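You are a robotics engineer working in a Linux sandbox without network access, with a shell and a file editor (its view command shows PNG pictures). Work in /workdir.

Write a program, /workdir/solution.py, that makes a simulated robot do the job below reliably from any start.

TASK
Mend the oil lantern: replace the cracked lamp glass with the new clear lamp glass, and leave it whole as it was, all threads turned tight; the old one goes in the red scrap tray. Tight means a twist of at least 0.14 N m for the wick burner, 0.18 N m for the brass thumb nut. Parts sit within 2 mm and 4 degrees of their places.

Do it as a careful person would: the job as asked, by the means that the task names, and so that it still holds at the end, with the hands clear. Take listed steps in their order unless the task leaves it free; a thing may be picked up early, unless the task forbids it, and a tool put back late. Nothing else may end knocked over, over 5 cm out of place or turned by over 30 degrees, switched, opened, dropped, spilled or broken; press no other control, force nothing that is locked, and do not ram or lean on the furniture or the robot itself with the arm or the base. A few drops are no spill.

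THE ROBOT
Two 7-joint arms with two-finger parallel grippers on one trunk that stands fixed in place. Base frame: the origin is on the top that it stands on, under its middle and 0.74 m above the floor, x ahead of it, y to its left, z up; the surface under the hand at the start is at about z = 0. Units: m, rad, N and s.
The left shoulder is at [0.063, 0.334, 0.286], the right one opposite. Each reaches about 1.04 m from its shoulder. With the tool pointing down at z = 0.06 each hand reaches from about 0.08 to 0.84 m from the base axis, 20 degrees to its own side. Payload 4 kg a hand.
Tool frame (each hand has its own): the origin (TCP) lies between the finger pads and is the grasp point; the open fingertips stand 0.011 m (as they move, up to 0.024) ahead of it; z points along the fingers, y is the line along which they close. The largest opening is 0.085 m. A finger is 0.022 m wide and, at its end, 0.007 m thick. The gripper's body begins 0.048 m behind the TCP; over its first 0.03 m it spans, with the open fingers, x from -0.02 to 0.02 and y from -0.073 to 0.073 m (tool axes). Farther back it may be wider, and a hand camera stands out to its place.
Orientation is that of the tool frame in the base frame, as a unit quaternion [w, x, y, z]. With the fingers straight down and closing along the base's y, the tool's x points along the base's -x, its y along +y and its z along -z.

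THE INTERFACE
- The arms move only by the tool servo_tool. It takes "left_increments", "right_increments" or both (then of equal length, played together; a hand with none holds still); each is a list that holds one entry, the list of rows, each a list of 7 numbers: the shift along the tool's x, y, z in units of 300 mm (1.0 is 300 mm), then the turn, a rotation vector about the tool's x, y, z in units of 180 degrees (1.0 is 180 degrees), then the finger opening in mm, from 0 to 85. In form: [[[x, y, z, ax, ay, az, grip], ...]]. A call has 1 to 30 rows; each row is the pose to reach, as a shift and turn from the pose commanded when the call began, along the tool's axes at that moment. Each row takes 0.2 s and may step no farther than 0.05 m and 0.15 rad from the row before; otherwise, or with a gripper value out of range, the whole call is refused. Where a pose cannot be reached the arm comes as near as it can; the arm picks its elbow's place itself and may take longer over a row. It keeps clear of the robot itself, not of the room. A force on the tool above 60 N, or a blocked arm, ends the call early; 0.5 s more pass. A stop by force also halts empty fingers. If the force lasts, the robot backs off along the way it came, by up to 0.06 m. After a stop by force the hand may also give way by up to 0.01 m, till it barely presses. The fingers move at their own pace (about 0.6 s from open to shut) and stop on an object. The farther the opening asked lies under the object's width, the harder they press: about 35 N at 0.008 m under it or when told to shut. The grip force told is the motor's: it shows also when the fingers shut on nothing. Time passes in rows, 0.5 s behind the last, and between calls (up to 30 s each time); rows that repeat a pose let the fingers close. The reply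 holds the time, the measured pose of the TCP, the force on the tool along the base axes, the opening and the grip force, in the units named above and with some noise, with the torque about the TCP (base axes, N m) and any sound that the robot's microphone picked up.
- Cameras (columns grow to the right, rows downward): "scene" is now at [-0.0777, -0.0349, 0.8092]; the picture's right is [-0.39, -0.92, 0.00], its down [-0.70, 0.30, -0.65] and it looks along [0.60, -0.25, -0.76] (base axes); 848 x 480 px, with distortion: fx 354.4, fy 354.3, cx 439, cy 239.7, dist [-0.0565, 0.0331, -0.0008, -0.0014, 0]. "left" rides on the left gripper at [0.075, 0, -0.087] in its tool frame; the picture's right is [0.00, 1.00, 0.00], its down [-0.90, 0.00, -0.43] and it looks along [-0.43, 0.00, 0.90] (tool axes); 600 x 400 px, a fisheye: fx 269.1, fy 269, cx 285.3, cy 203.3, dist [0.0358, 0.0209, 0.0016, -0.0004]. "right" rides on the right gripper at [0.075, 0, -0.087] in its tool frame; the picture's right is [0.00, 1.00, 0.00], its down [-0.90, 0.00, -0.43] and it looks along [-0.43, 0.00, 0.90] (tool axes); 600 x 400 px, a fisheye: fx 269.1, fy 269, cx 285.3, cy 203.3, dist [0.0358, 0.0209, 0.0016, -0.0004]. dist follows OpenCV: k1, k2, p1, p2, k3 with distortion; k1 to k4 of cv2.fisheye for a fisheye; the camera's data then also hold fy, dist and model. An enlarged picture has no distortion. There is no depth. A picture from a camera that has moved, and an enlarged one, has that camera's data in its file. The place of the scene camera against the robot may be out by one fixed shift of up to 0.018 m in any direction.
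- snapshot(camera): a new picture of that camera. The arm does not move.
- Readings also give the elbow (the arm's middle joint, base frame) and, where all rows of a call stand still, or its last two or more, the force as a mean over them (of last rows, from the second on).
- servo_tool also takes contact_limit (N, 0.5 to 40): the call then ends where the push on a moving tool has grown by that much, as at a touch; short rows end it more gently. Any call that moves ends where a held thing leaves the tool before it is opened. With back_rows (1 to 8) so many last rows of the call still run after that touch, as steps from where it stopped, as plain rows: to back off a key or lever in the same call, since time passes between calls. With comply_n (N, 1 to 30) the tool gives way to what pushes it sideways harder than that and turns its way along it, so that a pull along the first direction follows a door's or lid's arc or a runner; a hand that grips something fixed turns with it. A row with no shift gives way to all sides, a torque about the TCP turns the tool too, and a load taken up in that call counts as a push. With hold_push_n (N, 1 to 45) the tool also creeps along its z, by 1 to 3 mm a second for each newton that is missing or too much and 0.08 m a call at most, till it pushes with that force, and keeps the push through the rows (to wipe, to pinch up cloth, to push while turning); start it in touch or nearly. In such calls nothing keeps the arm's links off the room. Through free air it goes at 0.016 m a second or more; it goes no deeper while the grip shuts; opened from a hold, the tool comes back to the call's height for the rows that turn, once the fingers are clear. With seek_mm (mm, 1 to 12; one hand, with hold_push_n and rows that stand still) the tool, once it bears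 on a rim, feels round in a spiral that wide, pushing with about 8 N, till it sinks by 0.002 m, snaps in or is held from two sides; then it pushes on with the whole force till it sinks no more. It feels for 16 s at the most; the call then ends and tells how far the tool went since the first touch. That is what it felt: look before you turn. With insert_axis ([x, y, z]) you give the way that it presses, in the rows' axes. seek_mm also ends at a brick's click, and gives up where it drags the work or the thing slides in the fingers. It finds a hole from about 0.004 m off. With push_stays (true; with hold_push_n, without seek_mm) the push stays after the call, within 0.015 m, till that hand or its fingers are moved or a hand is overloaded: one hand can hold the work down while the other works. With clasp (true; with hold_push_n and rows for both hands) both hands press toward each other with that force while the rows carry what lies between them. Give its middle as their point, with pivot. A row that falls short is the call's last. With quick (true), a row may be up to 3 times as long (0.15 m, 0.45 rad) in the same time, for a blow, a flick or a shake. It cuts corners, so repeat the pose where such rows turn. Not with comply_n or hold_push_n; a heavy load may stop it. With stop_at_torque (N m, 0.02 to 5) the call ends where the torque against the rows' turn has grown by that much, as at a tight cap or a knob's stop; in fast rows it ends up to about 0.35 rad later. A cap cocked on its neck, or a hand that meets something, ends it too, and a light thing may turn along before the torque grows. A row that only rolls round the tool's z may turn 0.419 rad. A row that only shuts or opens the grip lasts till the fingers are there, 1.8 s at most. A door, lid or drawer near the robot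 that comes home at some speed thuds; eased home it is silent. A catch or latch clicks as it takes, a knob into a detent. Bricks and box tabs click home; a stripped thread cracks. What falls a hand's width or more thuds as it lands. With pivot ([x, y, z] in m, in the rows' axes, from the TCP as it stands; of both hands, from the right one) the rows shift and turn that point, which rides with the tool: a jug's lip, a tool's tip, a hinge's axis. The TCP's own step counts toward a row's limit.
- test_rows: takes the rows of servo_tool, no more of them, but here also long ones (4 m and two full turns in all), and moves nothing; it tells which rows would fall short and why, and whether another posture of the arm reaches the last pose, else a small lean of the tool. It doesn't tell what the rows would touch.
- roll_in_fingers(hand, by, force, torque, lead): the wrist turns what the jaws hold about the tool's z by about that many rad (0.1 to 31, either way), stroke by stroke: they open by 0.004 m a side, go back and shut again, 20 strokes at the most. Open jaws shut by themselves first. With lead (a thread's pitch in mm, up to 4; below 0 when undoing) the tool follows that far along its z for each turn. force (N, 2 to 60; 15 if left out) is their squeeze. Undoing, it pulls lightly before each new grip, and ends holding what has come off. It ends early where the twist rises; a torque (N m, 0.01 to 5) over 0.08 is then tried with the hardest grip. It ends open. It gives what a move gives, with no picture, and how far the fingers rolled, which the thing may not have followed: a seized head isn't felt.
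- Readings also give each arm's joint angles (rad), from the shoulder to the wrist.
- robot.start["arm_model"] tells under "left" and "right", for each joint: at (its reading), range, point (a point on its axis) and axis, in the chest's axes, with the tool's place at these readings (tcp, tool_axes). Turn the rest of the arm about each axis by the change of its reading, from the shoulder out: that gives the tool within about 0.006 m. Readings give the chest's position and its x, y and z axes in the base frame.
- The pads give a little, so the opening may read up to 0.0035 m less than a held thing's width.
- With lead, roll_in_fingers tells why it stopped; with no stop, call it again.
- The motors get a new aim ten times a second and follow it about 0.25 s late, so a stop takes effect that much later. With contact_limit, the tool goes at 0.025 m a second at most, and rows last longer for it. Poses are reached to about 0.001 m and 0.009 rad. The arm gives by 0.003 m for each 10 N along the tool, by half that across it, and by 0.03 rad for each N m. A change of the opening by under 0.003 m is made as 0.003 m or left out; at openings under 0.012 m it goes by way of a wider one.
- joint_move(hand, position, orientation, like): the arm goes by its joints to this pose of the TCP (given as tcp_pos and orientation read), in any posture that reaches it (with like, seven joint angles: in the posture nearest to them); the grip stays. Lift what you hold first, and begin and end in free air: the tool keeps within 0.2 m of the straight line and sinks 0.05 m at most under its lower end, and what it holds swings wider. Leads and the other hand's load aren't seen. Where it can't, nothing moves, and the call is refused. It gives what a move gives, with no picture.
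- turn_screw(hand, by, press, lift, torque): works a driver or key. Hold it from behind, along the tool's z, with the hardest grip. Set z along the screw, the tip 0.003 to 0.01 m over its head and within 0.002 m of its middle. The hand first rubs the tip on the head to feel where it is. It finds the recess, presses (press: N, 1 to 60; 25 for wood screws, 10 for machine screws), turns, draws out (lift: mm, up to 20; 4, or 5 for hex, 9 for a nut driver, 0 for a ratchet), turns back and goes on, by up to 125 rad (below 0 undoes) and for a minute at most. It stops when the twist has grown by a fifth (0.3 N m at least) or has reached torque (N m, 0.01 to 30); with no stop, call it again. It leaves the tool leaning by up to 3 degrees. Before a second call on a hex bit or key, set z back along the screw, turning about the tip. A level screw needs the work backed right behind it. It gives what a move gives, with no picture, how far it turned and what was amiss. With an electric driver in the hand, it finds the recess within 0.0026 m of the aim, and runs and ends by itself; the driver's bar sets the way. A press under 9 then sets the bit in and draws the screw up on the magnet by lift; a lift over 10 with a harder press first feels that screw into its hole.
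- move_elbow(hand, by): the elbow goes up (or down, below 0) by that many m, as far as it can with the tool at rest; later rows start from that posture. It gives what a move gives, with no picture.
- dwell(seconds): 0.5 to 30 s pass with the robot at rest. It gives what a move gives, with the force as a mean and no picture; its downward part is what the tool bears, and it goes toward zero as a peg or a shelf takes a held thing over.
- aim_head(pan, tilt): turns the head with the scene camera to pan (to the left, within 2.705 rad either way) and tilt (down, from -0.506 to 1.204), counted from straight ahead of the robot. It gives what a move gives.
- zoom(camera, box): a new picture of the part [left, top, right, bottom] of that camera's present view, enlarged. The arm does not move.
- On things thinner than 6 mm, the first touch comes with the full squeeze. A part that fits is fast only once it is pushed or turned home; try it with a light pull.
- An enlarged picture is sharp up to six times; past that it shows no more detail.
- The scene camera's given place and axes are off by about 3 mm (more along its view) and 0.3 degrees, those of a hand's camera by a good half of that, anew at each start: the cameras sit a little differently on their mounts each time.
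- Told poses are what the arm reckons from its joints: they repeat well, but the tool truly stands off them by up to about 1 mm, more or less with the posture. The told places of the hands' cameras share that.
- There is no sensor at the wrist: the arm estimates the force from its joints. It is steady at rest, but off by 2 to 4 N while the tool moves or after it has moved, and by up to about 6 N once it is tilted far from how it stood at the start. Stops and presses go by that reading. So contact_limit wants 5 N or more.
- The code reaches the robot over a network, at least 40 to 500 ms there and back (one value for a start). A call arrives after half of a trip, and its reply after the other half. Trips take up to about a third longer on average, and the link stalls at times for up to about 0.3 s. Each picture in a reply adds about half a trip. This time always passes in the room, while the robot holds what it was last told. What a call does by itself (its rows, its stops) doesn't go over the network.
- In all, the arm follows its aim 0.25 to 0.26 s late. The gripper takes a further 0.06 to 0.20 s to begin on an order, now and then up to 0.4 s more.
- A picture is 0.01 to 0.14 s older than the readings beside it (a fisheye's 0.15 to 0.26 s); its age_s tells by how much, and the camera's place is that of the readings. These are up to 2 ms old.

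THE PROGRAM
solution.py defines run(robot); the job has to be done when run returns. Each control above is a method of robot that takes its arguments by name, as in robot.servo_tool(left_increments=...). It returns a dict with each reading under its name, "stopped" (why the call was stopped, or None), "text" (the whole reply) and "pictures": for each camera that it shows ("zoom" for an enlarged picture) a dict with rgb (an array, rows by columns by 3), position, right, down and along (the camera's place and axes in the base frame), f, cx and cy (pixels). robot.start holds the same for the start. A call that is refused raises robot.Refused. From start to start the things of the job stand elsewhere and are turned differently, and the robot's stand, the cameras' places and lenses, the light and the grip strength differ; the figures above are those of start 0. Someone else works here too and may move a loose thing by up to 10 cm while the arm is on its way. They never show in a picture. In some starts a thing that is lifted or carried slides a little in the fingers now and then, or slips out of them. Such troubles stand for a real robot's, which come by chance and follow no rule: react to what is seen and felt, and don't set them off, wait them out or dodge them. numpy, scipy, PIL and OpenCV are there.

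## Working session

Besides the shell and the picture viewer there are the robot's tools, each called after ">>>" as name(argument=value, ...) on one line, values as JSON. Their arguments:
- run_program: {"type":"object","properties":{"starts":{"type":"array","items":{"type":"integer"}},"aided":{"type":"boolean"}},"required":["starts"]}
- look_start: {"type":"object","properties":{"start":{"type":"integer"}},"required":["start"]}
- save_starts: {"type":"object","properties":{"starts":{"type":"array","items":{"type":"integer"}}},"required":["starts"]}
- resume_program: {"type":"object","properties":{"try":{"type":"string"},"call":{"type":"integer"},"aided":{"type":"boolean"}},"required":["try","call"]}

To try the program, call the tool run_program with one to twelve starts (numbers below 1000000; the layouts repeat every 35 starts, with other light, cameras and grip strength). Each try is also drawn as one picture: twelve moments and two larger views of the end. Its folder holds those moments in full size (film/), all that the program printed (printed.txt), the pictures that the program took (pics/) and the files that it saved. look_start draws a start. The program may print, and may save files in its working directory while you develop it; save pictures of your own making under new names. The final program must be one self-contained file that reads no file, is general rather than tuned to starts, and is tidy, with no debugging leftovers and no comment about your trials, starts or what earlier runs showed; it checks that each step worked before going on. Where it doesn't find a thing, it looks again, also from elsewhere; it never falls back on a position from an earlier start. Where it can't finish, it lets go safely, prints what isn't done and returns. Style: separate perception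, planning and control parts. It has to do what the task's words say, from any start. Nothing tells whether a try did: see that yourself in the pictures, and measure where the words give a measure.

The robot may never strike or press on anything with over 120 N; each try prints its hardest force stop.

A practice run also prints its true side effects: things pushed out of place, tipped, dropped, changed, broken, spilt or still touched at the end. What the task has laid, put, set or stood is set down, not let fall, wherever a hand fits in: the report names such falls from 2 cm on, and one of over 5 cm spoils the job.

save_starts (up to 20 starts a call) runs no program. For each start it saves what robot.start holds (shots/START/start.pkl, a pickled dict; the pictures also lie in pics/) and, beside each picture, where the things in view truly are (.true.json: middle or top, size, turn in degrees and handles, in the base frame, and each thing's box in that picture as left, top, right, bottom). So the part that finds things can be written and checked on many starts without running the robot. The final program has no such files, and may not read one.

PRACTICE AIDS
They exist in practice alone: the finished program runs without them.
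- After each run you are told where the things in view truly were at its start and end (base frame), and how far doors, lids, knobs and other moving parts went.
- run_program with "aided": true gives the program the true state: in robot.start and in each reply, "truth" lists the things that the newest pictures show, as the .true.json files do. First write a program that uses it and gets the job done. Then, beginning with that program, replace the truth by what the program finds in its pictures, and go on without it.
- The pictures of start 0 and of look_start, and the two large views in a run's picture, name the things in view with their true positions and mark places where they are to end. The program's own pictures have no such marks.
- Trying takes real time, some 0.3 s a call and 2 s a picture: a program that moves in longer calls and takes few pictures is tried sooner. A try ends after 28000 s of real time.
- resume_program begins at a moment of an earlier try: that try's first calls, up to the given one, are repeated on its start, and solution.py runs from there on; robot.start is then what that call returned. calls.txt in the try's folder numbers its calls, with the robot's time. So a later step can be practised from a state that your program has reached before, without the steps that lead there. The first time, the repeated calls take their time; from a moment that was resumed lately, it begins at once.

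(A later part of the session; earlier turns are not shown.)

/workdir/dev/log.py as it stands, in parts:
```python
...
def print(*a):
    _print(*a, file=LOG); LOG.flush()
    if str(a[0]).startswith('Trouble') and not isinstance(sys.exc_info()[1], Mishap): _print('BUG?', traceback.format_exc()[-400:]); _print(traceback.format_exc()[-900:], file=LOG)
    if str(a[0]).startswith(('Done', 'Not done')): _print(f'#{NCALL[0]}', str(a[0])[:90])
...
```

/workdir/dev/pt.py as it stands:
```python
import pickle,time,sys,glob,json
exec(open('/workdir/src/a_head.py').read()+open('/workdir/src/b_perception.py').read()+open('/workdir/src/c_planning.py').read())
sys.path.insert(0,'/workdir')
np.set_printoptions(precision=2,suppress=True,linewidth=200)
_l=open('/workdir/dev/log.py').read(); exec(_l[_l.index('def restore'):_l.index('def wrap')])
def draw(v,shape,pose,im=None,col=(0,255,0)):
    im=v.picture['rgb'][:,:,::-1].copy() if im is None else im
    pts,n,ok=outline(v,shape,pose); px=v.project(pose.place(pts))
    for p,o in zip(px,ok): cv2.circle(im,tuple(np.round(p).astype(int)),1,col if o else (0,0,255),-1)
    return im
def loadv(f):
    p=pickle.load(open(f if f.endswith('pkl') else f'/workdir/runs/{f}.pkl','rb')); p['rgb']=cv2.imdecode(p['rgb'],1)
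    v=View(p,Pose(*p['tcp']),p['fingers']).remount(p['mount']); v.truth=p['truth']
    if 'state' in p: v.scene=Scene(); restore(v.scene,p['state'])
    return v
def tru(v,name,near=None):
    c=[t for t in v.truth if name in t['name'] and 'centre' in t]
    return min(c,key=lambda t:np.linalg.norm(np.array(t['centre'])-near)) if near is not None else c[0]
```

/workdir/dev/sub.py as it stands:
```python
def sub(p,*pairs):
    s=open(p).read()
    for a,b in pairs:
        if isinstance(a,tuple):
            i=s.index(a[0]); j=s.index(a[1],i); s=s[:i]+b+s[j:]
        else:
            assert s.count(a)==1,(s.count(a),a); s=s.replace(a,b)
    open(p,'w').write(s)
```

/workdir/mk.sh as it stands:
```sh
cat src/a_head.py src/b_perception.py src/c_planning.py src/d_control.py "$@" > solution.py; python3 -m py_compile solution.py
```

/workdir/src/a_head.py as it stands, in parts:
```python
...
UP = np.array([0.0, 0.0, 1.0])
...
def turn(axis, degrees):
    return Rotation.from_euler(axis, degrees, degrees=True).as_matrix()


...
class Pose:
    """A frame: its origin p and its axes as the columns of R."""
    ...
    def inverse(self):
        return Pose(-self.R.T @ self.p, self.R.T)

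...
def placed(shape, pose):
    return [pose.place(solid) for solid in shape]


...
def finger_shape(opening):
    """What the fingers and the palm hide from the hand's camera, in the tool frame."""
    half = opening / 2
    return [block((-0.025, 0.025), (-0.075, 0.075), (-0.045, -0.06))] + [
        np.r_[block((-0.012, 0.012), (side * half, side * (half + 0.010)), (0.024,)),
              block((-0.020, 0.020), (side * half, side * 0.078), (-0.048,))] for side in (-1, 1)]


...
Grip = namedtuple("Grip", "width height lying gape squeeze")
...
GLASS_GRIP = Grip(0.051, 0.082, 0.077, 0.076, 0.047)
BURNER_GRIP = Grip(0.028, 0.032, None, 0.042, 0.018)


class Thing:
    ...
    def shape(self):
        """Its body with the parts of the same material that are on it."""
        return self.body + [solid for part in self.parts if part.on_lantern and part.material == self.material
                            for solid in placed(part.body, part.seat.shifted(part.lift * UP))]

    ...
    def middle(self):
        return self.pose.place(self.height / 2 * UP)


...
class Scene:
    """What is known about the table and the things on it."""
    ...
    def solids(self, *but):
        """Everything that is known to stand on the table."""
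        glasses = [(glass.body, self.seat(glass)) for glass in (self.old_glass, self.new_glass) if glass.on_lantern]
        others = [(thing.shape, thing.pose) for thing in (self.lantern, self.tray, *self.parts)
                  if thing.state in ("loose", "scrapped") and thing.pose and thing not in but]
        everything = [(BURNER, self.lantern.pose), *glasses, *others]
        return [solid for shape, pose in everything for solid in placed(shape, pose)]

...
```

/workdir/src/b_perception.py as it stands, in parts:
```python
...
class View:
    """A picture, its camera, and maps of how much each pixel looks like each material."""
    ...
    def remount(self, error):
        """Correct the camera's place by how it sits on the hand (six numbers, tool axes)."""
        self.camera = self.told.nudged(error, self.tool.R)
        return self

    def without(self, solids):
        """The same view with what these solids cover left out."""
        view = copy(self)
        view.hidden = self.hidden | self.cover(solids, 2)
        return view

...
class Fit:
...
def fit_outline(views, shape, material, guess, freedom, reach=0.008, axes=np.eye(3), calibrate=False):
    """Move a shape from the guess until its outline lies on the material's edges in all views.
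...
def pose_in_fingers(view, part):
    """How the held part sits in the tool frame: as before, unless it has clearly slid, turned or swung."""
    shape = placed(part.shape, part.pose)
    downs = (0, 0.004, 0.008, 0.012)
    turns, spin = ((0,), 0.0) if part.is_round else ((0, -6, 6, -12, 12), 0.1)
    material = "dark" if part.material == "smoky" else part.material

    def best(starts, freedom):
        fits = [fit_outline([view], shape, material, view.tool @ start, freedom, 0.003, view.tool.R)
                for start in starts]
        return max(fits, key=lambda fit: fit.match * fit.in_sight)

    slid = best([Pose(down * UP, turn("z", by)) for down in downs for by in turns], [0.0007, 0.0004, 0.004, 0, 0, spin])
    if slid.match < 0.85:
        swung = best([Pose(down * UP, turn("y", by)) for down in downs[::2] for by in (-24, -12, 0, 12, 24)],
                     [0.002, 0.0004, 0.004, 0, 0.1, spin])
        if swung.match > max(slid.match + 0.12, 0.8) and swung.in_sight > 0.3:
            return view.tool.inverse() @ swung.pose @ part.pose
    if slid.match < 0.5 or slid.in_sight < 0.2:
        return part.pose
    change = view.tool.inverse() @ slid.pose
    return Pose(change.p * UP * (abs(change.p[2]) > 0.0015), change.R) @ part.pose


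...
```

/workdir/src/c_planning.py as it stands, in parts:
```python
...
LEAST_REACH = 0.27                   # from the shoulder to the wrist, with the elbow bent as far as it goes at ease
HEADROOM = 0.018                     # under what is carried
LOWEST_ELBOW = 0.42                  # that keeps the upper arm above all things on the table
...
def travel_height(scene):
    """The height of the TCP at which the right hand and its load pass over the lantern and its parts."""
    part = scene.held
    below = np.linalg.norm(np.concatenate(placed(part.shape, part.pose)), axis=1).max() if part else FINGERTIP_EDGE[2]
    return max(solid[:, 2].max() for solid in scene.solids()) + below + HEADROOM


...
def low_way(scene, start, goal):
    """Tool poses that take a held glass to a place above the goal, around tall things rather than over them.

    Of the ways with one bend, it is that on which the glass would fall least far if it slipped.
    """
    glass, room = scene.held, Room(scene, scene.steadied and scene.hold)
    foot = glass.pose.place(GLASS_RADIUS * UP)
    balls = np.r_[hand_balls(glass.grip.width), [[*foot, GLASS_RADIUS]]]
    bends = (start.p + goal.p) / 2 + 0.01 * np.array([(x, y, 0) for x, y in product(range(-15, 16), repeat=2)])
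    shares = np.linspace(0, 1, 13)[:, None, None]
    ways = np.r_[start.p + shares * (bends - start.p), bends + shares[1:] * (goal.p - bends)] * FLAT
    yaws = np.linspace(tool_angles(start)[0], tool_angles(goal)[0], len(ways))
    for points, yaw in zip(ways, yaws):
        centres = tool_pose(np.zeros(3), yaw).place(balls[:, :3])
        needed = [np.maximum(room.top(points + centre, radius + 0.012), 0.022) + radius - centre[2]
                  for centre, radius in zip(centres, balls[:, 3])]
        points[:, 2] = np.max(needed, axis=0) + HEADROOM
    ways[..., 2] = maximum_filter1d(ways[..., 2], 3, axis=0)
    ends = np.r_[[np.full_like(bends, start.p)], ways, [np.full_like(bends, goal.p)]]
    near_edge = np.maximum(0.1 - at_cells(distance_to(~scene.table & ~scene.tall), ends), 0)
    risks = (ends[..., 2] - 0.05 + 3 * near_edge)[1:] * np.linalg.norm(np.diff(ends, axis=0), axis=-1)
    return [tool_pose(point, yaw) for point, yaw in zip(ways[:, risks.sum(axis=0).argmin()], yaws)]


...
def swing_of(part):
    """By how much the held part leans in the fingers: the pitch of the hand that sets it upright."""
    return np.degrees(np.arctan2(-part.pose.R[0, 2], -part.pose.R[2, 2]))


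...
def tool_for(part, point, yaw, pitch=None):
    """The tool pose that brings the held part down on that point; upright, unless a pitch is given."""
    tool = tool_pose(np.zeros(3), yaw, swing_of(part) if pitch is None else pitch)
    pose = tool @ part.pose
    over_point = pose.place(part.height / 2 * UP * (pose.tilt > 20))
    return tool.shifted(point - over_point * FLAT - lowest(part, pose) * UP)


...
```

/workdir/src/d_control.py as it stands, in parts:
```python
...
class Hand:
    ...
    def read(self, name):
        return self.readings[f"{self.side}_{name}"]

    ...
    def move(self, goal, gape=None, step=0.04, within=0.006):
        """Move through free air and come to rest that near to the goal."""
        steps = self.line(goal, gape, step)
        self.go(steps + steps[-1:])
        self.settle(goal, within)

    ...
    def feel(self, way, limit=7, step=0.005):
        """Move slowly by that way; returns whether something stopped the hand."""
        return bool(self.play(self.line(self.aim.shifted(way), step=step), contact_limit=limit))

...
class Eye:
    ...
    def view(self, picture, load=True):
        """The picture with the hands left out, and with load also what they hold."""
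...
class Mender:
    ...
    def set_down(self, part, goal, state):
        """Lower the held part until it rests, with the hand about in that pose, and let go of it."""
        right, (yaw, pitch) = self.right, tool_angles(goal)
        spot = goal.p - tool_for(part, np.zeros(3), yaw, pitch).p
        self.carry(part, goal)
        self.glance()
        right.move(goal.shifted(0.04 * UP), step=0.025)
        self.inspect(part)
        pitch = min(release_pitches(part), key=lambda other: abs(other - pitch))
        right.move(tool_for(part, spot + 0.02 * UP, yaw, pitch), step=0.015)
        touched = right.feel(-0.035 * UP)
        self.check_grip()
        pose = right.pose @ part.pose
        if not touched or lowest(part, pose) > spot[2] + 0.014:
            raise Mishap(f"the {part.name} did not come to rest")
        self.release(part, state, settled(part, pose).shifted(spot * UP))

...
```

```bash
cd /workdir && cat > t31.py <<'E'
exec(open('dev/pt.py').read())
import re
def from_pics(run,n,opening):
    d=f'runs/{run}/pics/'; j=json.load(open(d+n+'.json')); j['rgb']=cv2.imread(d+n+'.png')[:,:,::-1].copy()
    st=pickle.load(open('shots/0/start.pkl','rb')); w,x,y,z=st['right_orientation']
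    on=Pose(st['right_tcp_pos'],Rotation.from_quat([x,y,z,w]).as_matrix()).inverse()@View(st['pictures']['right']).told
    k=json.load(open(d+n.split('_')[0].rjust(3,'0')+'_zoom.json')); cam=View(j).told
    return j,on
if sys.argv[1]=='84':
    mount=loadv(sorted(glob.glob('runs/022_start84/v*.pkl'))[-1]); mp=pickle.load(open(sorted(glob.glob('runs/022_start84/v*.pkl'))[-1],'rb'))['mount']
    ims=[]
    for n in ('191_zoom','206_zoom','221_zoom','266_zoom','295_zoom'):
        j,on=from_pics('021_start84',n,0.0508)
        tool=View(j).told@on.inverse()
        v=View(j,tool,placed(finger_shape(0.0508),tool)).remount(mp)
        g=Scene().old_glass; g.pose=Pose(0.082*UP,turn('x',180))
        t=time.time(); p=pose_in_fingers(v,g); g.pose=p; print(n,tool.p,g.middle*1000,swing_of(g),round(time.time()-t,2))
        ims.append(cv2.resize(draw(v,g.shape,tool@p),(400,400)))
    cv2.imwrite('v/m.png',np.hstack(ims[:4]))
else:
    rows=[]
    for f in sorted(sum([glob.glob(f'runs/{r}_*/log.txt') for r in sys.argv[1:]],[])):
        for m in re.finditer(r'#(\d+) t\d+ inhand (.*?) \[(.*?)\] sw (\S+) .*? true \[(.*?)\] (\S+)',open(f).read()):
            try: v=loadv(f[:-7]+f'v{int(m[1]):03d}.pkl')
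            except FileNotFoundError: continue
            part=v.scene.held
            if part is None: continue
            before=part.middle[2]; part.pose=pose_in_fingers(v.without(v.scene.solids()),part)
            old=np.array(m[3].split(),float); true=np.array(m[5].split(),float)
            rows.append((f[5:-8],m[1],m[2],round(before*1000,1),old[2],round(part.middle[2]*1000,1),true[2],m[4],round(swing_of(part),1),m[6]))
    print(len(rows),'run call part before old new true oldswing newswing tilt')
    for r in rows:
        if abs(r[4]-r[5])>1 or abs(r[5]-r[6])>2.5 or abs(r[3]-r[6])>4 or abs(float(r[7])-r[8])>2: print(*r)
E
python3 t31.py 84; sed -i 's/    downs = (0, 0.004, 0.008, 0.012)/    downs = np.arange(0, 0.025, 0.004)/' src/b_perception.py; python3 t31.py 84
```

```text
191_zoom [ 0.71 -0.38  0.13] [ 0. -0. 37.] -0.0 0.1
206_zoom [ 0.71 -0.38  0.13] [ 0.   -0.   29.39] 0.001096047619786272 0.1
221_zoom [ 0.71 -0.38  0.13] [-0.    0.   34.46] -0.0017726140916511574 0.1
266_zoom [ 0.71 -0.38  0.13] [ 0.    0.   33.46] 0.0032394674065448566 0.09
295_zoom [ 0.71 -0.38  0.13] [-0.    0.   30.13] -0.0019188868912166123 0.1
191_zoom [ 0.71 -0.38  0.13] [-7.3  -0.58 61.78] -8.400565514302238 0.18
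206_zoom [ 0.71 -0.38  0.13] [ 0. -0. 37.] -0.0 0.18
221_zoom [ 0.71 -0.38  0.13] [-6.14 -0.49 61.18] -6.645333338931504 0.18
266_zoom [ 0.71 -0.38  0.13] [-5.87 -0.33 60.25] -7.237469752024156 0.18
295_zoom [ 0.71 -0.38  0.13] [-6.63 -0.43 61.13] -6.190897001512968 0.19
```

View /workdir/v/m.png

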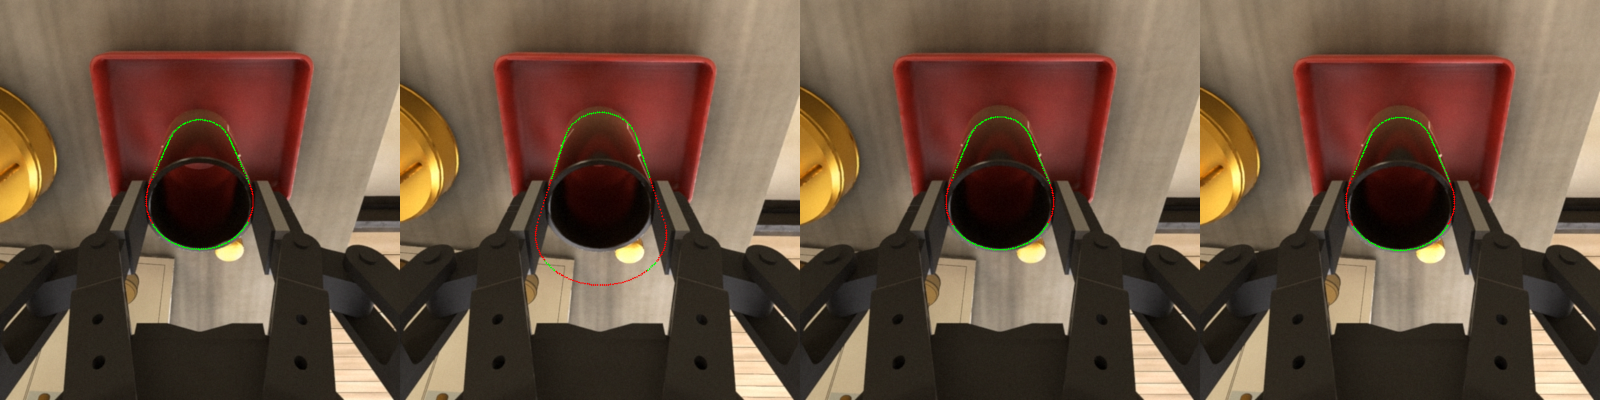

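```bash
cd /workdir && time python3 t31.py 018 019 020 | cut -c1-140
```

```text
218 run call part before old new true oldswing newswing tilt
018_start39 128 hood 14.6 14.6 16.3 14.4 -0.3 -0.3 0
018_start45 347 clear glass 5.5 7.1 8.5 5.8 -89.8 -89.8 90
018_start47 202 cracked glass 6.0 11.4 12.4 2.7 -90.2 -90.2 90
018_start49 113 thumb nut 18.6 18.6 18.6 15.8 -0.2 -0.2 0
019_start56 171 thumb nut 18.1 18.1 18.1 15.4 -0.1 -0.1 1
019_start56 253 cracked glass 6.7 9.8 10.7 7.1 89.7 89.7 90
019_start56 278 cracked glass 9.8 9.8 9.8 7.0 89.7 89.7 90
019_start58 158 hood 10.7 10.7 10.7 7.6 120.2 120.2 119
019_start61 131 hood 13.5 15.6 13.5 13.2 -0.0 -0.0 0
020_start63 248 clear glass 6.8 6.8 8.5 6.8 90.2 90.2 90
020_start63 319 clear glass 30.7 30.7 32.5 30.6 -50.1 -50.1 90
020_start64 175 cracked glass 5.4 10.6 10.6 6.8 90.3 90.3 90
020_start64 181 cracked glass 10.6 10.6 10.6 5.6 90.3 90.3 90
020_start64 256 hood 14.0 14.0 15.9 14.5 -0.1 -0.1 0
020_start67 279 hood 13.7 13.7 15.8 13.9 0.1 0.1 0
020_start72 330 hood 14.4 14.4 14.4 17.0 -80.1 -80.1 36
020_start74 109 thumb nut 17.9 34.3 34.3 34.2 -0.3 -0.3 0
real	0m51.692s
user	0m49.964s
sys	0m1.092s
```

```bash
cd /workdir && cat > /tmp/e5.py <<'E'
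exec(open('dev/sub.py').read())
sub('src/b_perception.py',
(("    def best(starts, freedom):", "    slid = best("), '''    def best(starts, freedom):
        def fit_from(pose):
            return fit_outline([view], shape, material, pose, freedom, 0.003, view.tool.R)

        fits = [fit_from(view.tool @ start) for start in starts]
        return fit_from(max(fits, key=lambda fit: fit.match * fit.in_sight).pose)

'''))
E
python3 /tmp/e5.py; python3 t31.py 84; python3 t31.py 018 019 020 | cut -c1-140
```

```text
191_zoom [ 0.71 -0.38  0.13] [-7.77 -0.64 62.5 ] -8.20305376916679 0.21
206_zoom [ 0.71 -0.38  0.13] [ 0.   -0.   61.42] 0.001096047619786272 0.21
221_zoom [ 0.71 -0.38  0.13] [-0.    0.   61.35] -0.0017726140916511574 0.22
266_zoom [ 0.71 -0.38  0.13] [-6.79 -0.43 61.55] -6.518185874494969 0.21
295_zoom [ 0.71 -0.38  0.13] [-0.    0.   60.62] -0.0019188868912166123 0.22
218 run call part before old new true oldswing newswing tilt
018_start46 62 thumb nut 16.3 16.3 18.0 16.4 0.2 0.2 0
018_start47 202 cracked glass 6.0 11.4 10.8 2.7 -90.2 -90.2 90
018_start49 113 thumb nut 18.6 18.6 18.6 15.8 -0.2 -0.2 0
019_start56 171 thumb nut 18.1 18.1 18.1 15.4 -0.1 -0.1 1
019_start56 253 cracked glass 6.7 9.8 10.4 7.1 89.7 89.7 90
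019_start56 278 cracked glass 9.8 9.8 9.8 7.0 89.7 89.7 90
019_start58 152 hood 7.8 10.7 7.8 8.3 120.2 120.2 119
019_start58 158 hood 10.7 10.7 8.9 7.6 120.2 120.2 119
019_start61 131 hood 13.5 15.6 13.5 13.2 -0.0 -0.0 0
019_start62 108 thumb nut 17.7 17.7 16.1 15.8 -0.1 -0.1 5
020_start63 248 clear glass 6.8 6.8 8.4 6.8 90.2 90.2 90
020_start64 175 cracked glass 5.4 10.6 10.4 6.8 90.3 90.3 90
020_start64 181 cracked glass 10.6 10.6 10.6 5.6 90.3 90.3 90
020_start71 237 clear glass 6.3 7.8 6.3 7.0 90.2 90.2 90
020_start72 330 hood 14.4 14.4 14.4 17.0 -80.1 -80.1 36
020_start74 109 thumb nut 17.9 34.3 34.8 34.2 -0.3 -0.3 0
020_start74 189 hood 13.8 15.3 13.8 14.1 80.2 80.2 36
```

```bash
cd /workdir && cat > /tmp/e6.py <<'E'
exec(open('dev/sub.py').read())
sub('src/c_planning.py',
("HEADROOM = 0.018                     # under what is carried", "LONGEST_SLIDE = 0.023                # of a part in the fingers, short of falling out"),
("+ below + HEADROOM", "+ below + LONGEST_SLIDE"),
("radius + 0.012), 0.022) + radius", "radius + 0.012), 0.017) + radius"),
("np.max(needed, axis=0) + HEADROOM", "np.max(needed, axis=0) + LONGEST_SLIDE"),
)
sub('src/c_planning.py', ("LONGEST_SLIDE = 0.023                # of a part in the fingers, short of falling out\n", ""))
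sub('src/a_head.py', ("BURNER_GRIP = Grip(0.028, 0.032, None, 0.042, 0.018)\n", "BURNER_GRIP = Grip(0.028, 0.032, None, 0.042, 0.018)\nLONGEST_SLIDE = 0.023  # of a part in the fingers, short of falling out of them\n"))
sub('src/b_perception.py', ("np.arange(0, 0.025, 0.004)", "np.linspace(0, LONGEST_SLIDE, 7)"))
sub('src/d_control.py',
("""        right.move(tool_for(part, spot + 0.02 * UP, yaw, pitch), step=0.015)
        touched = right.feel(-0.035 * UP)
""", """        right.move(tool_for(part, spot + (LONGEST_SLIDE + 0.007) * UP, yaw, pitch), step=0.015)
        touched = right.feel(-(LONGEST_SLIDE + 0.022) * UP)
"""),
("spot[2] + 0.014", "spot[2] + LONGEST_SLIDE"),
)
E
python3 /tmp/e6.py; grep -n HEADROOM src/*; python3 - <<'E'
import json,glob,os,numpy as np
d='/workdir/runs/021_start78/pics/'
for f in sorted(glob.glob(d+'*.json')):
    j=json.load(open(f)); print(os.path.basename(f)[:-5].replace('_right','R').replace('_zoom','z'),(np.array(j['position'])*1000).round().astype(int).tolist(),end='; ')
E
```

```text
000_left [385, 16, 500]; 000R [343, -459, 465]; 000_scene [-76, -20, 805]; 008R [608, -232, 467]; 011z [539, -223, 357]; 013z [597, -233, 358]; 016z [587, -291, 358]; 019R [592, -229, 468]; 020z [592, -229, 468]; 021z [592, -229, 468]; 025R [592, -229, 468]; 027R [592, -229, 468]; 035z [589, -232, 359]; 084R [471, -185, 319]; 086z [470, -185, 162]; 094z [588, -235, 357]; 136R [464, -85, 321]; 139z [464, -85, 164]; 146z [587, -234, 358]; 159R [370, -131, 314]; 161z [370, -131, 170]; 173z [589, -292, 357]; 185R [761, -327, 217]; 187z [761, -328, 214]; 195R [718, -370, 388]; 198R [591, -230, 467]; 201R [591, -230, 467]; 203R [591, -230, 467]; 208z [587, -232, 357]; 236z [590, -291, 357]; 239R [468, -40, 272]; 240z [468, -41, 271]; 241z [468, -41, 271]; 242z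 [468, -41, 271]; 244z [468, -40, 238]; 255R [593, -231, 465]; 256z [593, -231, 465]; 258z [590, -293, 355]; 261R [537, -89, 270]; 262z [537, -89, 270]; 263z [537, -89, 270]; 264z [537, -89, 270]; 265z [537, -89, 270]; 267z [537, -88, 236]; 277z [538, -86, 199]; 281R [615, -316, 254]; 282z [615, -316, 254]; 292z [589, -233, 357]; 295R [367, -122, 272]; 297z [366, -122, 206]; 305z [367, -120, 160]; 311R [593, -229, 467]; 312z [593, -229, 467]; 314z [590, -233, 357]; 318R [323, -125, 272]; 320z [323, -124, 205]; 326z [325, -122, 160]; 329R [608, -204, 315]; 330z [608, -204, 315]; 338R [592, -230, 468]; 342R [592, -230, 467]; 344R [592, -230, 467]; 350z [587, -232, 357]; 353R [450, -161, 308]; 355z [450, -160, 184]; 362z [454, -161, 151]; 365R [650, -243, 316]; 366z [650, -243, 316]; 399z [589, -233, 357]; 406z [588, -233, 357]; 409R [379, -102, 307]; 411z [380, -102, 182]; 419z [380, -100, 151]; 422R [576, -174, 318]; 423z [576, -174, 318]; 455z [589, -228, 357]; 475z [588, -234, 358]; 587z [588, -234, 357]; 590R [591, -230, 467]; 
```

```bash
cd /workdir && python3 - <<'E'
import cv2,numpy as np,glob
d='runs/021_start78/pics/'
def g(n):
    im=cv2.imread(glob.glob(d+n+'_*.png')[0]); h,w=im.shape[:2]; s=300/h; im=cv2.resize(im,(int(w*s),300)); im=cv2.copyMakeBorder(im,0,0,0,450-im.shape[1],0); cv2.putText(im,n,(5,20),0,0.7,(0,255,255),2); return im
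ims=[g(n) for n in ('203','239','244','255','261','267')]
cv2.imwrite('v/m.png',np.vstack([np.hstack(ims[i:i+3]) for i in (0,3)]))
E
```

```text
(no output)
```

View /workdir/v/m.png

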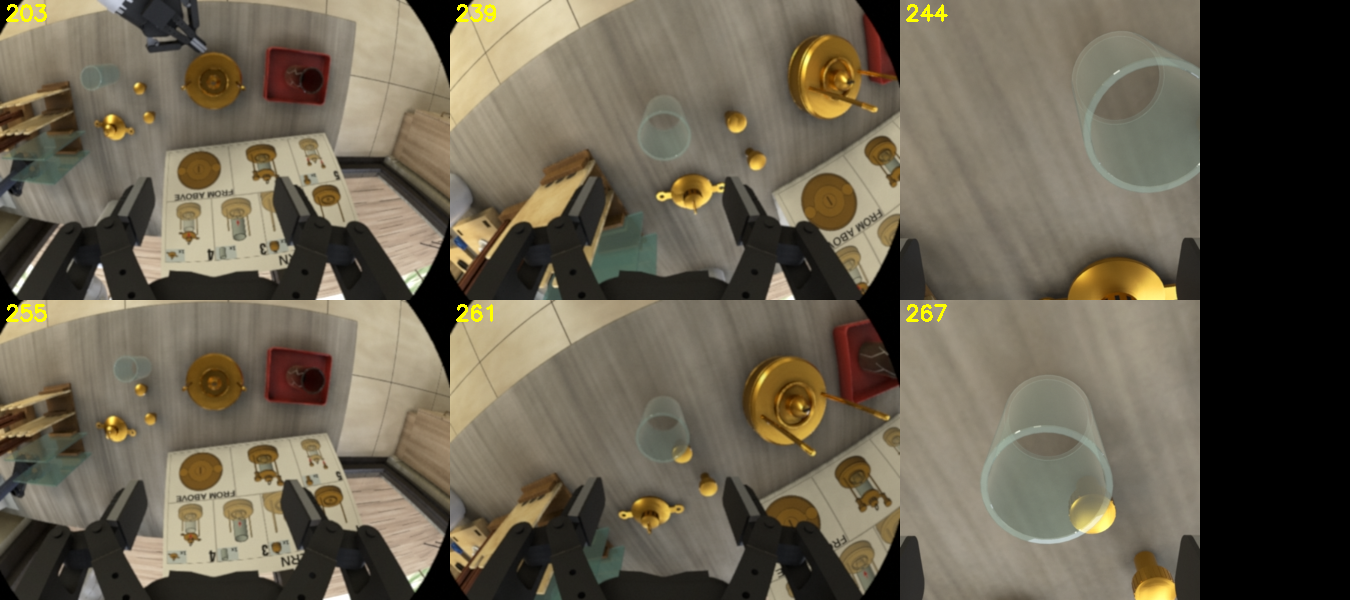

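```bash
cd /workdir && sh mk.sh && awk 'length>120' solution.py | wc -l && wc -l solution.py && grep -n "open(\|pickle\|truth\|import os" solution.py; cp solution.py old/solution_024.py; cp -r src old/v7
```

```text
0
1689 solution.py
```

>>> run_program(starts=[88,89,90,91,92,93,94,95,96,97,98,99], aided=false)

```text
start 88: the program ran to its end; ended at 913 s after 509 calls; force stops 0; side effects: none; picture: runs/024_start88/film.png
truly, at the start (base frame, m): clear lamp glass middle [0.629, -0.157, 0.045], turned -114.0 degrees; lantern hood middle [0.559, -0.262, 0.149], turned 135.0 degrees; brass thumb nut middle [0.593, -0.296, 0.147], turned 135.0 degrees; brass thumb nut middle [0.524, -0.227, 0.147], turned 135.0 degrees; cracked lamp glass middle [0.559, -0.262, 0.081], turned 135.0 degrees; red scrap tray top [0.707, -0.382, 0.004], turned 135.0 degrees; lantern leaflet middle [0.36, -0.485, 0.133], turned 129.0 degrees; notched end panel middle [0.258, 0.039, 0.092], turned 135.0 degrees; notched end panel middle [0.216, -0.003, 0.092], turned 135.0 degrees; lantern tank middle [0.559, -0.262, 0.071], turned 135.0 degrees; clear wide panel middle [0.173, -0.046, 0.092], turned 135.0 degrees
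truly, at the end (base frame, m): clear lamp glass middle [0.557, -0.26, 0.081], turned 175.0 degrees; lantern hood middle [0.557, -0.26, 0.149], turned 132.0 degrees; wick burner middle [0.557, -0.26, 0.052], turned 132.0 degrees; brass thumb nut middle [0.589, -0.297, 0.147], turned 159.0 degrees; brass thumb nut middle [0.524, -0.224, 0.147], turned 124.0 degrees; cracked lamp glass middle [0.705, -0.382, 0.049], turned -135.0 degrees; red scrap tray top [0.707, -0.382, 0.004], turned 135.0 degrees; lantern tank middle [0.557, -0.26, 0.071], turned 132.0 degrees; lantern leaflet middle [0.36, -0.485, 0.133], turned 129.0 degrees; red scrap tray middle [0.707, -0.382, 0.015], turned 135.0 degrees; notched end panel middle [0.258, 0.039, 0.092], turned 135.0 degrees
Done: the lantern is mended, and the cracked glass is in the scrap tray.

start 89: the program ran to its end; ended at 1183 s after 631 calls; force stops 0; side effects: none; picture: runs/024_start89/film.png
truly, at the start (base frame, m): clear lamp glass middle [0.443, -0.202, 0.045], turned 130.0 degrees; lantern hood middle [0.559, -0.262, 0.149], turned 135.0 degrees; brass thumb nut middle [0.593, -0.296, 0.147], turned 135.0 degrees; brass thumb nut middle [0.524, -0.227, 0.147], turned 135.0 degrees; cracked lamp glass middle [0.559, -0.262, 0.081], turned 135.0 degrees; red scrap tray top [0.707, -0.382, 0.004], turned 135.0 degrees; lantern leaflet middle [0.349, -0.376, 0.133], turned 130.0 degrees; lantern tank middle [0.559, -0.262, 0.071], turned 135.0 degrees; notched end panel middle [0.258, 0.039, 0.092], turned 135.0 degrees; notched end panel middle [0.216, -0.004, 0.092], turned 135.0 degrees; clear wide panel middle [0.173, -0.046, 0.092], turned 135.0 degrees; red scrap tray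 middle [0.707, -0.382, 0.015], turned 135.0 degrees
truly, at the end (base frame, m): clear lamp glass middle [0.559, -0.262, 0.081], turned 63.0 degrees; lantern hood middle [0.559, -0.263, 0.149], turned 135.0 degrees; wick burner middle [0.558, -0.263, 0.052], turned 135.0 degrees; brass thumb nut middle [0.593, -0.297, 0.147], turned -111.0 degrees; brass thumb nut middle [0.524, -0.228, 0.147], turned 95.0 degrees; cracked lamp glass middle [0.707, -0.382, 0.049], turned -135.0 degrees; red scrap tray top [0.707, -0.382, 0.004], turned 135.0 degrees; lantern leaflet middle [0.349, -0.376, 0.133], turned 130.0 degrees; lantern tank middle [0.558, -0.263, 0.071], turned 135.0 degrees; red scrap tray middle [0.707, -0.382, 0.015], turned 135.0 degrees; notched end panel middle [0.258, 0.039, 0.092], turned 135.0 degrees
Trouble: the right arm was stopped: stopped in row 4 (right hand): the held thing left the tool; the commanded pose is now the measured one
Done: the lantern is mended, and the cracked glass is in the scrap tray.

start 90: the program ran to its end; ended at 900 s after 449 calls; force stops 0; side effects: none; picture: runs/024_start90/film.png
truly, at the start (base frame, m): clear lamp glass middle [0.449, -0.098, 0.045], turned -107.0 degrees; lantern hood middle [0.559, -0.262, 0.149], turned 135.0 degrees; brass thumb nut middle [0.593, -0.296, 0.147], turned 135.0 degrees; brass thumb nut middle [0.524, -0.227, 0.147], turned 135.0 degrees; cracked lamp glass middle [0.559, -0.262, 0.081], turned 135.0 degrees; red scrap tray top [0.707, -0.382, 0.004], turned 135.0 degrees; lantern leaflet middle [0.43, -0.469, 0.133], turned 119.0 degrees; notched end panel middle [0.258, 0.039, 0.092], turned 135.0 degrees; notched end panel middle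 [0.216, -0.004, 0.092], turned 135.0 degrees; clear wide panel middle [0.173, -0.046, 0.092], turned 135.0 degrees; lantern tank middle [0.559, -0.262, 0.071], turned 135.0 degrees
truly, at the end (base frame, m): clear lamp glass middle [0.557, -0.261, 0.081], turned -176.0 degrees; lantern hood middle [0.558, -0.262, 0.149], turned 133.0 degrees; wick burner middle [0.557, -0.262, 0.052], turned 133.0 degrees; brass thumb nut middle [0.591, -0.298, 0.147], turned -155.0 degrees; brass thumb nut middle [0.524, -0.226, 0.147], turned -170.0 degrees; cracked lamp glass middle [0.706, -0.38, 0.049], turned -135.0 degrees; red scrap tray top [0.707, -0.382, 0.004], turned 135.0 degrees; lantern tank middle [0.557, -0.262, 0.071], turned 133.0 degrees; lantern leaflet middle [0.43, -0.469, 0.133], turned 119.0 degrees; red scrap tray middle [0.707, -0.382, 0.015], turned 135.0 degrees; notched end panel middle [0.258, 0.039, 0.092], turned 135.0 degrees
Done: the lantern is mended, and the cracked glass is in the scrap tray.

start 91: the program ran to its end; ended at 860 s after 513 calls; force stops 0; side effects: none; picture: runs/024_start91/film.png
truly, at the start (base frame, m): clear lamp glass middle [0.474, -0.099, 0.045], turned 125.0 degrees; lantern hood middle [0.559, -0.262, 0.149], turned 135.0 degrees; brass thumb nut middle [0.593, -0.296, 0.147], turned 135.0 degrees; brass thumb nut middle [0.524, -0.227, 0.147], turned 135.0 degrees; cracked lamp glass middle [0.559, -0.262, 0.081], turned 135.0 degrees; red scrap tray top [0.707, -0.382, 0.004], turned 135.0 degrees; notched end panel middle [0.258, 0.039, 0.092], turned 135.0 degrees; notched end panel middle [0.216, -0.003, 0.092], turned 135.0 degrees; lantern leaflet middle [0.453,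 -0.523, 0.133], turned 142.0 degrees; clear wide panel middle [0.173, -0.046, 0.092], turned 135.0 degrees; clear wide panel middle [0.131, -0.088, 0.092], turned 135.0 degrees; grooved post middle [0.127, 0.103, 0.104], turned 135.0 degrees
truly, at the end (base frame, m): clear lamp glass middle [0.559, -0.262, 0.081], turned 58.0 degrees; lantern hood middle [0.559, -0.262, 0.149], turned 134.0 degrees; wick burner middle [0.558, -0.262, 0.052], turned 135.0 degrees; brass thumb nut middle [0.593, -0.297, 0.147], turned 111.0 degrees; brass thumb nut middle [0.524, -0.227, 0.147], turned 119.0 degrees; cracked lamp glass middle [0.707, -0.379, 0.029], turned -45.0 degrees; red scrap tray top [0.707, -0.382, 0.004], turned 135.0 degrees; lantern tank middle [0.558, -0.262, 0.071], turned 135.0 degrees; lantern leaflet middle [0.453, -0.523, 0.133], turned 142.0 degrees; red scrap tray middle [0.707, -0.382, 0.015], turned 135.0 degrees; notched end panel middle [0.258, 0.039, 0.092], turned 135.0 degrees
Trouble: the right arm was stopped: stopped in row 9 (right hand): the held thing left the tool; the commanded pose is now the measured one
Trouble: the cracked glass is not in the tray
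Trouble: the right arm was stopped: stopped in row 2 (right hand): the held thing left the tool; the commanded pose is now the measured one
Done: the lantern is mended, and the cracked glass is in the scrap tray.

start 92: the program ran to its end; ended at 850 s after 461 calls; force stops 0; side effects: none; picture: runs/024_start92/film.png
truly, at the start (base frame, m): clear lamp glass middle [0.498, -0.1, 0.045], turned -144.0 degrees; lantern hood middle [0.559, -0.262, 0.149], turned 135.0 degrees; brass thumb nut middle [0.593, -0.296, 0.147], turned 135.0 degrees; brass thumb nut middle [0.524, -0.227, 0.147], turned 135.0 degrees; cracked lamp glass middle [0.559, -0.262, 0.081], turned 135.0 degrees; red scrap tray top [0.707, -0.382, 0.004], turned 135.0 degrees; lantern leaflet middle [0.354, -0.365, 0.133], turned 133.0 degrees; notched end panel middle [0.258, 0.039, 0.092], turned 135.0 degrees; lantern tank middle [0.559, -0.262, 0.071], turned 135.0 degrees; notched end panel middle [0.216, -0.004, 0.092], turned 135.0 degrees; red scrap tray middle [0.707, -0.382, 0.015], turned 135.0 degrees; clear wide panel middle [0.173, -0.046, 0.092], turned 135.0 degrees
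truly, at the end (base frame, m): clear lamp glass middle [0.557, -0.262, 0.081], turned 147.0 degrees; lantern hood middle [0.558, -0.262, 0.149], turned 132.0 degrees; wick burner middle [0.558, -0.262, 0.052], turned 133.0 degrees; brass thumb nut middle [0.591, -0.298, 0.147], turned 33.0 degrees; brass thumb nut middle [0.524, -0.226, 0.147], turned 147.0 degrees; cracked lamp glass middle [0.707, -0.381, 0.049], turned -135.0 degrees; red scrap tray top [0.707, -0.382, 0.004], turned 135.0 degrees; lantern leaflet middle [0.354, -0.365, 0.133], turned 133.0 degrees; lantern tank middle [0.558, -0.262, 0.071], turned 133.0 degrees; red scrap tray middle [0.707, -0.382, 0.015], turned 135.0 degrees; notched end panel middle [0.258, 0.039, 0.092], turned 135.0 degrees
Done: the lantern is mended, and the cracked glass is in the scrap tray.

start 93: the program ran to its end; ended at 893 s after 485 calls; force stops 0; side effects: none; picture: runs/024_start93/film.png
truly, at the start (base frame, m): clear lamp glass middle [0.541, -0.138, 0.045], turned -74.0 degrees; lantern hood middle [0.594, -0.297, 0.149], turned 135.0 degrees; brass thumb nut middle [0.629, -0.332, 0.147], turned 135.0 degrees; brass thumb nut middle [0.559, -0.262, 0.147], turned 135.0 degrees; cracked lamp glass middle [0.594, -0.297, 0.081], turned 135.0 degrees; red scrap tray top [0.743, -0.417, 0.004], turned 135.0 degrees; lantern leaflet middle [0.39, -0.466, 0.133], turned 146.0 degrees; notched end panel middle [0.293, 0.004, 0.092], turned 135.0 degrees; notched end panel middle [0.251, -0.039, 0.092], turned 135.0 degrees; clear wide panel middle [0.209, -0.081, 0.092], turned 135.0 degrees; clear wide panel middle [0.166, -0.124, 0.092], turned 135.0 degrees; grooved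 post middle [0.162, 0.067, 0.104], turned 135.0 degrees
truly, at the end (base frame, m): clear lamp glass middle [0.594, -0.297, 0.081], turned -142.0 degrees; lantern hood middle [0.595, -0.297, 0.149], turned 134.0 degrees; wick burner middle [0.594, -0.298, 0.052], turned 134.0 degrees; brass thumb nut middle [0.628, -0.333, 0.147], turned 85.0 degrees; brass thumb nut middle [0.56, -0.263, 0.147], turned 113.0 degrees; cracked lamp glass middle [0.743, -0.415, 0.049], turned -135.0 degrees; red scrap tray top [0.743, -0.417, 0.004], turned 135.0 degrees; lantern tank middle [0.594, -0.298, 0.071], turned 134.0 degrees; lantern leaflet middle [0.39, -0.466, 0.133], turned 146.0 degrees; red scrap tray middle [0.743, -0.417, 0.015], turned 135.0 degrees; notched end panel middle [0.293, 0.004, 0.092], turned 135.0 degrees
Trouble: there is no room to reach the tray
Done: the lantern is mended, and the cracked glass is in the scrap tray.

start 94: the program ran to its end; ended at 1032 s after 487 calls; force stops 0; side effects: none; picture: runs/024_start94/film.png
truly, at the start (base frame, m): clear lamp glass middle [0.421, -0.21, 0.045], turned -124.0 degrees; lantern hood middle [0.559, -0.262, 0.149], turned 135.0 degrees; brass thumb nut middle [0.593, -0.296, 0.147], turned 135.0 degrees; brass thumb nut middle [0.524, -0.227, 0.147], turned 135.0 degrees; cracked lamp glass middle [0.559, -0.262, 0.081], turned 135.0 degrees; red scrap tray top [0.707, -0.382, 0.004], turned 135.0 degrees; lantern leaflet middle [0.321, -0.34, 0.133], turned 131.0 degrees; notched end panel middle [0.258, 0.039, 0.092], turned 135.0 degrees; notched end panel middle [0.216, -0.003, 0.092], turned 135.0 degrees; clear wide panel middle [0.173, -0.046, 0.092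], turned 135.0 degrees; lantern tank middle [0.559, -0.262, 0.071], turned 135.0 degrees; clear wide panel middle [0.131, -0.088, 0.092], turned 135.0 degrees
truly, at the end (base frame, m): clear lamp glass middle [0.558, -0.264, 0.081], turned 170.0 degrees; lantern hood middle [0.558, -0.264, 0.149], turned 136.0 degrees; wick burner middle [0.558, -0.264, 0.052], turned 136.0 degrees; brass thumb nut middle [0.594, -0.298, 0.147], turned 167.0 degrees; brass thumb nut middle [0.523, -0.23, 0.147], turned 61.0 degrees; cracked lamp glass middle [0.707, -0.381, 0.049], turned -135.0 degrees; red scrap tray top [0.707, -0.382, 0.004], turned 135.0 degrees; lantern tank middle [0.558, -0.264, 0.071], turned 136.0 degrees; lantern leaflet middle [0.321, -0.34, 0.133], turned 131.0 degrees; red scrap tray middle [0.707, -0.382, 0.015], turned 135.0 degrees; notched end panel middle [0.258, 0.039, 0.092], turned 135.0 degrees
Done: the lantern is mended, and the cracked glass is in the scrap tray.

start 95: the program ran to its end; ended at 1060 s after 503 calls; force stops 0; side effects: none; picture: runs/024_start95/film.png
truly, at the start (base frame, m): clear lamp glass middle [0.432, -0.088, 0.045], turned -120.0 degrees; lantern hood middle [0.594, -0.297, 0.149], turned 135.0 degrees; brass thumb nut middle [0.629, -0.332, 0.147], turned 135.0 degrees; brass thumb nut middle [0.559, -0.262, 0.147], turned 135.0 degrees; cracked lamp glass middle [0.594, -0.297, 0.081], turned 135.0 degrees; red scrap tray top [0.743, -0.417, 0.004], turned 135.0 degrees; lantern leaflet middle [0.381, -0.478, 0.133], turned 120.0 degrees; notched end panel middle [0.293, 0.004, 0.092], turned 135.0 degrees; notched end panel middle [0.251, -0.039, 0.092], turned 135.0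 degrees; clear wide panel middle [0.209, -0.081, 0.092], turned 135.0 degrees; grooved post middle [0.162, 0.067, 0.104], turned 135.0 degrees; clear wide panel middle [0.166, -0.124, 0.092], turned 135.0 degrees
truly, at the end (base frame, m): clear lamp glass middle [0.595, -0.298, 0.081], turned 173.0 degrees; lantern hood middle [0.595, -0.299, 0.149], turned 135.0 degrees; wick burner middle [0.595, -0.298, 0.052], turned 135.0 degrees; brass thumb nut middle [0.63, -0.333, 0.147], turned 134.0 degrees; brass thumb nut middle [0.56, -0.264, 0.147], turned 120.0 degrees; cracked lamp glass middle [0.742, -0.415, 0.049], turned -135.0 degrees; red scrap tray top [0.743, -0.417, 0.004], turned 135.0 degrees; lantern tank middle [0.595, -0.298, 0.071], turned 135.0 degrees; lantern leaflet middle [0.381, -0.478, 0.133], turned 120.0 degrees; red scrap tray middle [0.743, -0.417, 0.015], turned 135.0 degrees; notched end panel middle [0.293, 0.004, 0.092], turned 135.0 degrees
Trouble: there is no room to reach the tray
Trouble: there is no room to reach the tray
Done: the lantern is mended, and the cracked glass is in the scrap tray.

start 96: the program ran to its end; ended at 920 s after 472 calls; force stops 0; side effects: none; picture: runs/024_start96/film.png
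truly, at the start (base frame, m): clear lamp glass middle [0.459, -0.143, 0.045], turned -11.0 degrees; lantern hood middle [0.559, -0.262, 0.149], turned 135.0 degrees; brass thumb nut middle [0.593, -0.296, 0.147], turned 135.0 degrees; brass thumb nut middle [0.524, -0.227, 0.147], turned 135.0 degrees; cracked lamp glass middle [0.559, -0.262, 0.081], turned 135.0 degrees; red scrap tray top [0.707, -0.382, 0.004], turned 135.0 degrees; notched end panel middle [0.258, 0.039, 0.092], turned 135.0 degrees; lantern leaflet middle [0.478, -0.484, 0.133], turned 136.0 degrees; lantern tank middle [0.559, -0.262, 0.071], turned 135.0 degrees; notched end panel middle [0.216, -0.003, 0.092], turned 135.0 degrees; clear wide panel middle [0.131, -0.088, 0.092], turned 135.0 degrees; clear wide panel middle [0.173, -0.046, 0.092], turned 135.0 degrees
truly, at the end (base frame, m): clear lamp glass middle [0.556, -0.261, 0.081], turned -81.0 degrees; lantern hood middle [0.557, -0.26, 0.149], turned 132.0 degrees; wick burner middle [0.557, -0.26, 0.052], turned 132.0 degrees; brass thumb nut middle [0.59, -0.297, 0.147], turned 105.0 degrees; brass thumb nut middle [0.524, -0.224, 0.147], turned 115.0 degrees; cracked lamp glass middle [0.706, -0.381, 0.049], turned -135.0 degrees; red scrap tray top [0.707, -0.382, 0.004], turned 135.0 degrees; lantern leaflet middle [0.478, -0.484, 0.133], turned 136.0 degrees; lantern tank middle [0.557, -0.26, 0.071], turned 132.0 degrees; red scrap tray middle [0.707, -0.382, 0.015], turned 135.0 degrees; notched end panel middle [0.258, 0.039, 0.092], turned 135.0 degrees
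Done: the lantern is mended, and the cracked glass is in the scrap tray.

start 97: the program ran to its end; ended at 861 s after 466 calls; force stops 0; side effects: none; picture: runs/024_start97/film.png
truly, at the start (base frame, m): clear lamp glass middle [0.435, -0.131, 0.045], turned 98.0 degrees; lantern hood middle [0.559, -0.262, 0.149], turned 135.0 degrees; brass thumb nut middle [0.593, -0.296, 0.147], turned 135.0 degrees; brass thumb nut middle [0.524, -0.227, 0.147], turned 135.0 degrees; cracked lamp glass middle [0.559, -0.262, 0.081], turned 135.0 degrees; red scrap tray top [0.707, -0.382, 0.004], turned 135.0 degrees; lantern leaflet middle [0.38, -0.378, 0.133], turned 141.0 degrees; notched end panel middle [0.258, 0.039, 0.092], turned 135.0 degrees; lantern tank middle [0.559, -0.262, 0.071], turned 135.0 degrees; notched end panel middle [0.216, -0.004, 0.092], turned 135.0 degrees; red scrap tray middle [0.707, -0.382, 0.015], turned 135.0 degrees; clear wide panel middle [0.173, -0.046, 0.092], turned 135.0 degrees
truly, at the end (base frame, m): clear lamp glass middle [0.558, -0.262, 0.081], turned 29.0 degrees; lantern hood middle [0.558, -0.262, 0.149], turned 134.0 degrees; wick burner middle [0.557, -0.262, 0.052], turned 134.0 degrees; brass thumb nut middle [0.591, -0.297, 0.147], turned 97.0 degrees; brass thumb nut middle [0.523, -0.226, 0.147], turned 139.0 degrees; cracked lamp glass middle [0.705, -0.382, 0.049], turned -135.0 degrees; red scrap tray top [0.707, -0.382, 0.004], turned 135.0 degrees; lantern leaflet middle [0.38, -0.378, 0.133], turned 141.0 degrees; lantern tank middle [0.557, -0.262, 0.071], turned 134.0 degrees; red scrap tray middle [0.707, -0.382, 0.015], turned 135.0 degrees; notched end panel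 middle [0.258, 0.039, 0.092], turned 135.0 degrees
Done: the lantern is mended, and the cracked glass is in the scrap tray.

start 98: the program ran to its end; ended at 890 s after 488 calls; force stops 0; side effects: none; picture: runs/024_start98/film.png
truly, at the start (base frame, m): clear lamp glass middle [0.467, -0.022, 0.045], turned 70.0 degrees; lantern hood middle [0.559, -0.262, 0.149], turned 135.0 degrees; brass thumb nut middle [0.593, -0.296, 0.147], turned 135.0 degrees; brass thumb nut middle [0.524, -0.227, 0.147], turned 135.0 degrees; cracked lamp glass middle [0.559, -0.262, 0.081], turned 135.0 degrees; red scrap tray top [0.707, -0.382, 0.004], turned 135.0 degrees; lantern leaflet middle [0.419, -0.437, 0.133], turned 127.0 degrees; lantern tank middle [0.559, -0.262, 0.071], turned 135.0 degrees; notched end panel middle [0.258, 0.039, 0.092], turned 135.0 degrees; notched end panel middle [0.216, -0.003, 0.092], turned 135.0 degrees; red scrap tray middle [0.707, -0.382, 0.015], turned 135.0 degrees
truly, at the end (base frame, m): clear lamp glass middle [0.557, -0.261, 0.081], turned 0.0 degrees; lantern hood middle [0.557, -0.261, 0.149], turned 132.0 degrees; wick burner middle [0.556, -0.261, 0.052], turned 132.0 degrees; brass thumb nut middle [0.589, -0.297, 0.147], turned -78.0 degrees; brass thumb nut middle [0.524, -0.224, 0.147], turned 96.0 degrees; cracked lamp glass middle [0.705, -0.385, 0.049], turned -136.0 degrees; red scrap tray top [0.707, -0.382, 0.004], turned 135.0 degrees; lantern leaflet middle [0.419, -0.437, 0.133], turned 127.0 degrees; lantern tank middle [0.556, -0.261, 0.071], turned 132.0 degrees; red scrap tray middle [0.707, -0.382, 0.015], turned 135.0 degrees; notched end panel middle [0.258,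 0.039, 0.092], turned 135.0 degrees
Done: the lantern is mended, and the cracked glass is in the scrap tray.

start 99: the program ran to its end; ended at 844 s after 474 calls; force stops 0; side effects: none; picture: runs/024_start99/film.png
truly, at the start (base frame, m): clear lamp glass middle [0.506, -0.202, 0.045], turned -3.0 degrees; lantern hood middle [0.594, -0.297, 0.149], turned 135.0 degrees; brass thumb nut middle [0.629, -0.332, 0.147], turned 135.0 degrees; brass thumb nut middle [0.559, -0.262, 0.147], turned 135.0 degrees; cracked lamp glass middle [0.594, -0.297, 0.081], turned 135.0 degrees; red scrap tray top [0.742, -0.417, 0.004], turned 135.0 degrees; lantern leaflet middle [0.488, -0.541, 0.133], turned 152.0 degrees; notched end panel middle [0.293, 0.004, 0.092], turned 135.0 degrees; notched end panel middle [0.251, -0.039, 0.092], turned 135.0 degrees; clear wide panel middle [0.209, -0.081, 0.092], turned 135.0 degrees; lantern tank middle [0.594, -0.297, 0.071], turned 135.0 degrees; grooved post middle [0.162, 0.067, 0.104], turned 135.0 degrees
truly, at the end (base frame, m): clear lamp glass middle [0.593, -0.297, 0.081], turned -23.0 degrees; lantern hood middle [0.594, -0.297, 0.149], turned 133.0 degrees; wick burner middle [0.594, -0.297, 0.052], turned 134.0 degrees; brass thumb nut middle [0.628, -0.333, 0.147], turned 95.0 degrees; brass thumb nut middle [0.56, -0.262, 0.147], turned 124.0 degrees; cracked lamp glass middle [0.742, -0.416, 0.049], turned -136.0 degrees; red scrap tray top [0.742, -0.417, 0.004], turned 135.0 degrees; lantern tank middle [0.594, -0.297, 0.071], turned 134.0 degrees; lantern leaflet middle [0.488, -0.541, 0.133], turned 152.0 degrees; red scrap tray middle [0.742, -0.417, 0.015], turned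 135.0 degrees; notched end panel middle [0.293, 0.004, 0.092], turned 135.0 degrees
Done: the lantern is mended, and the cracked glass is in the scrap tray.
```

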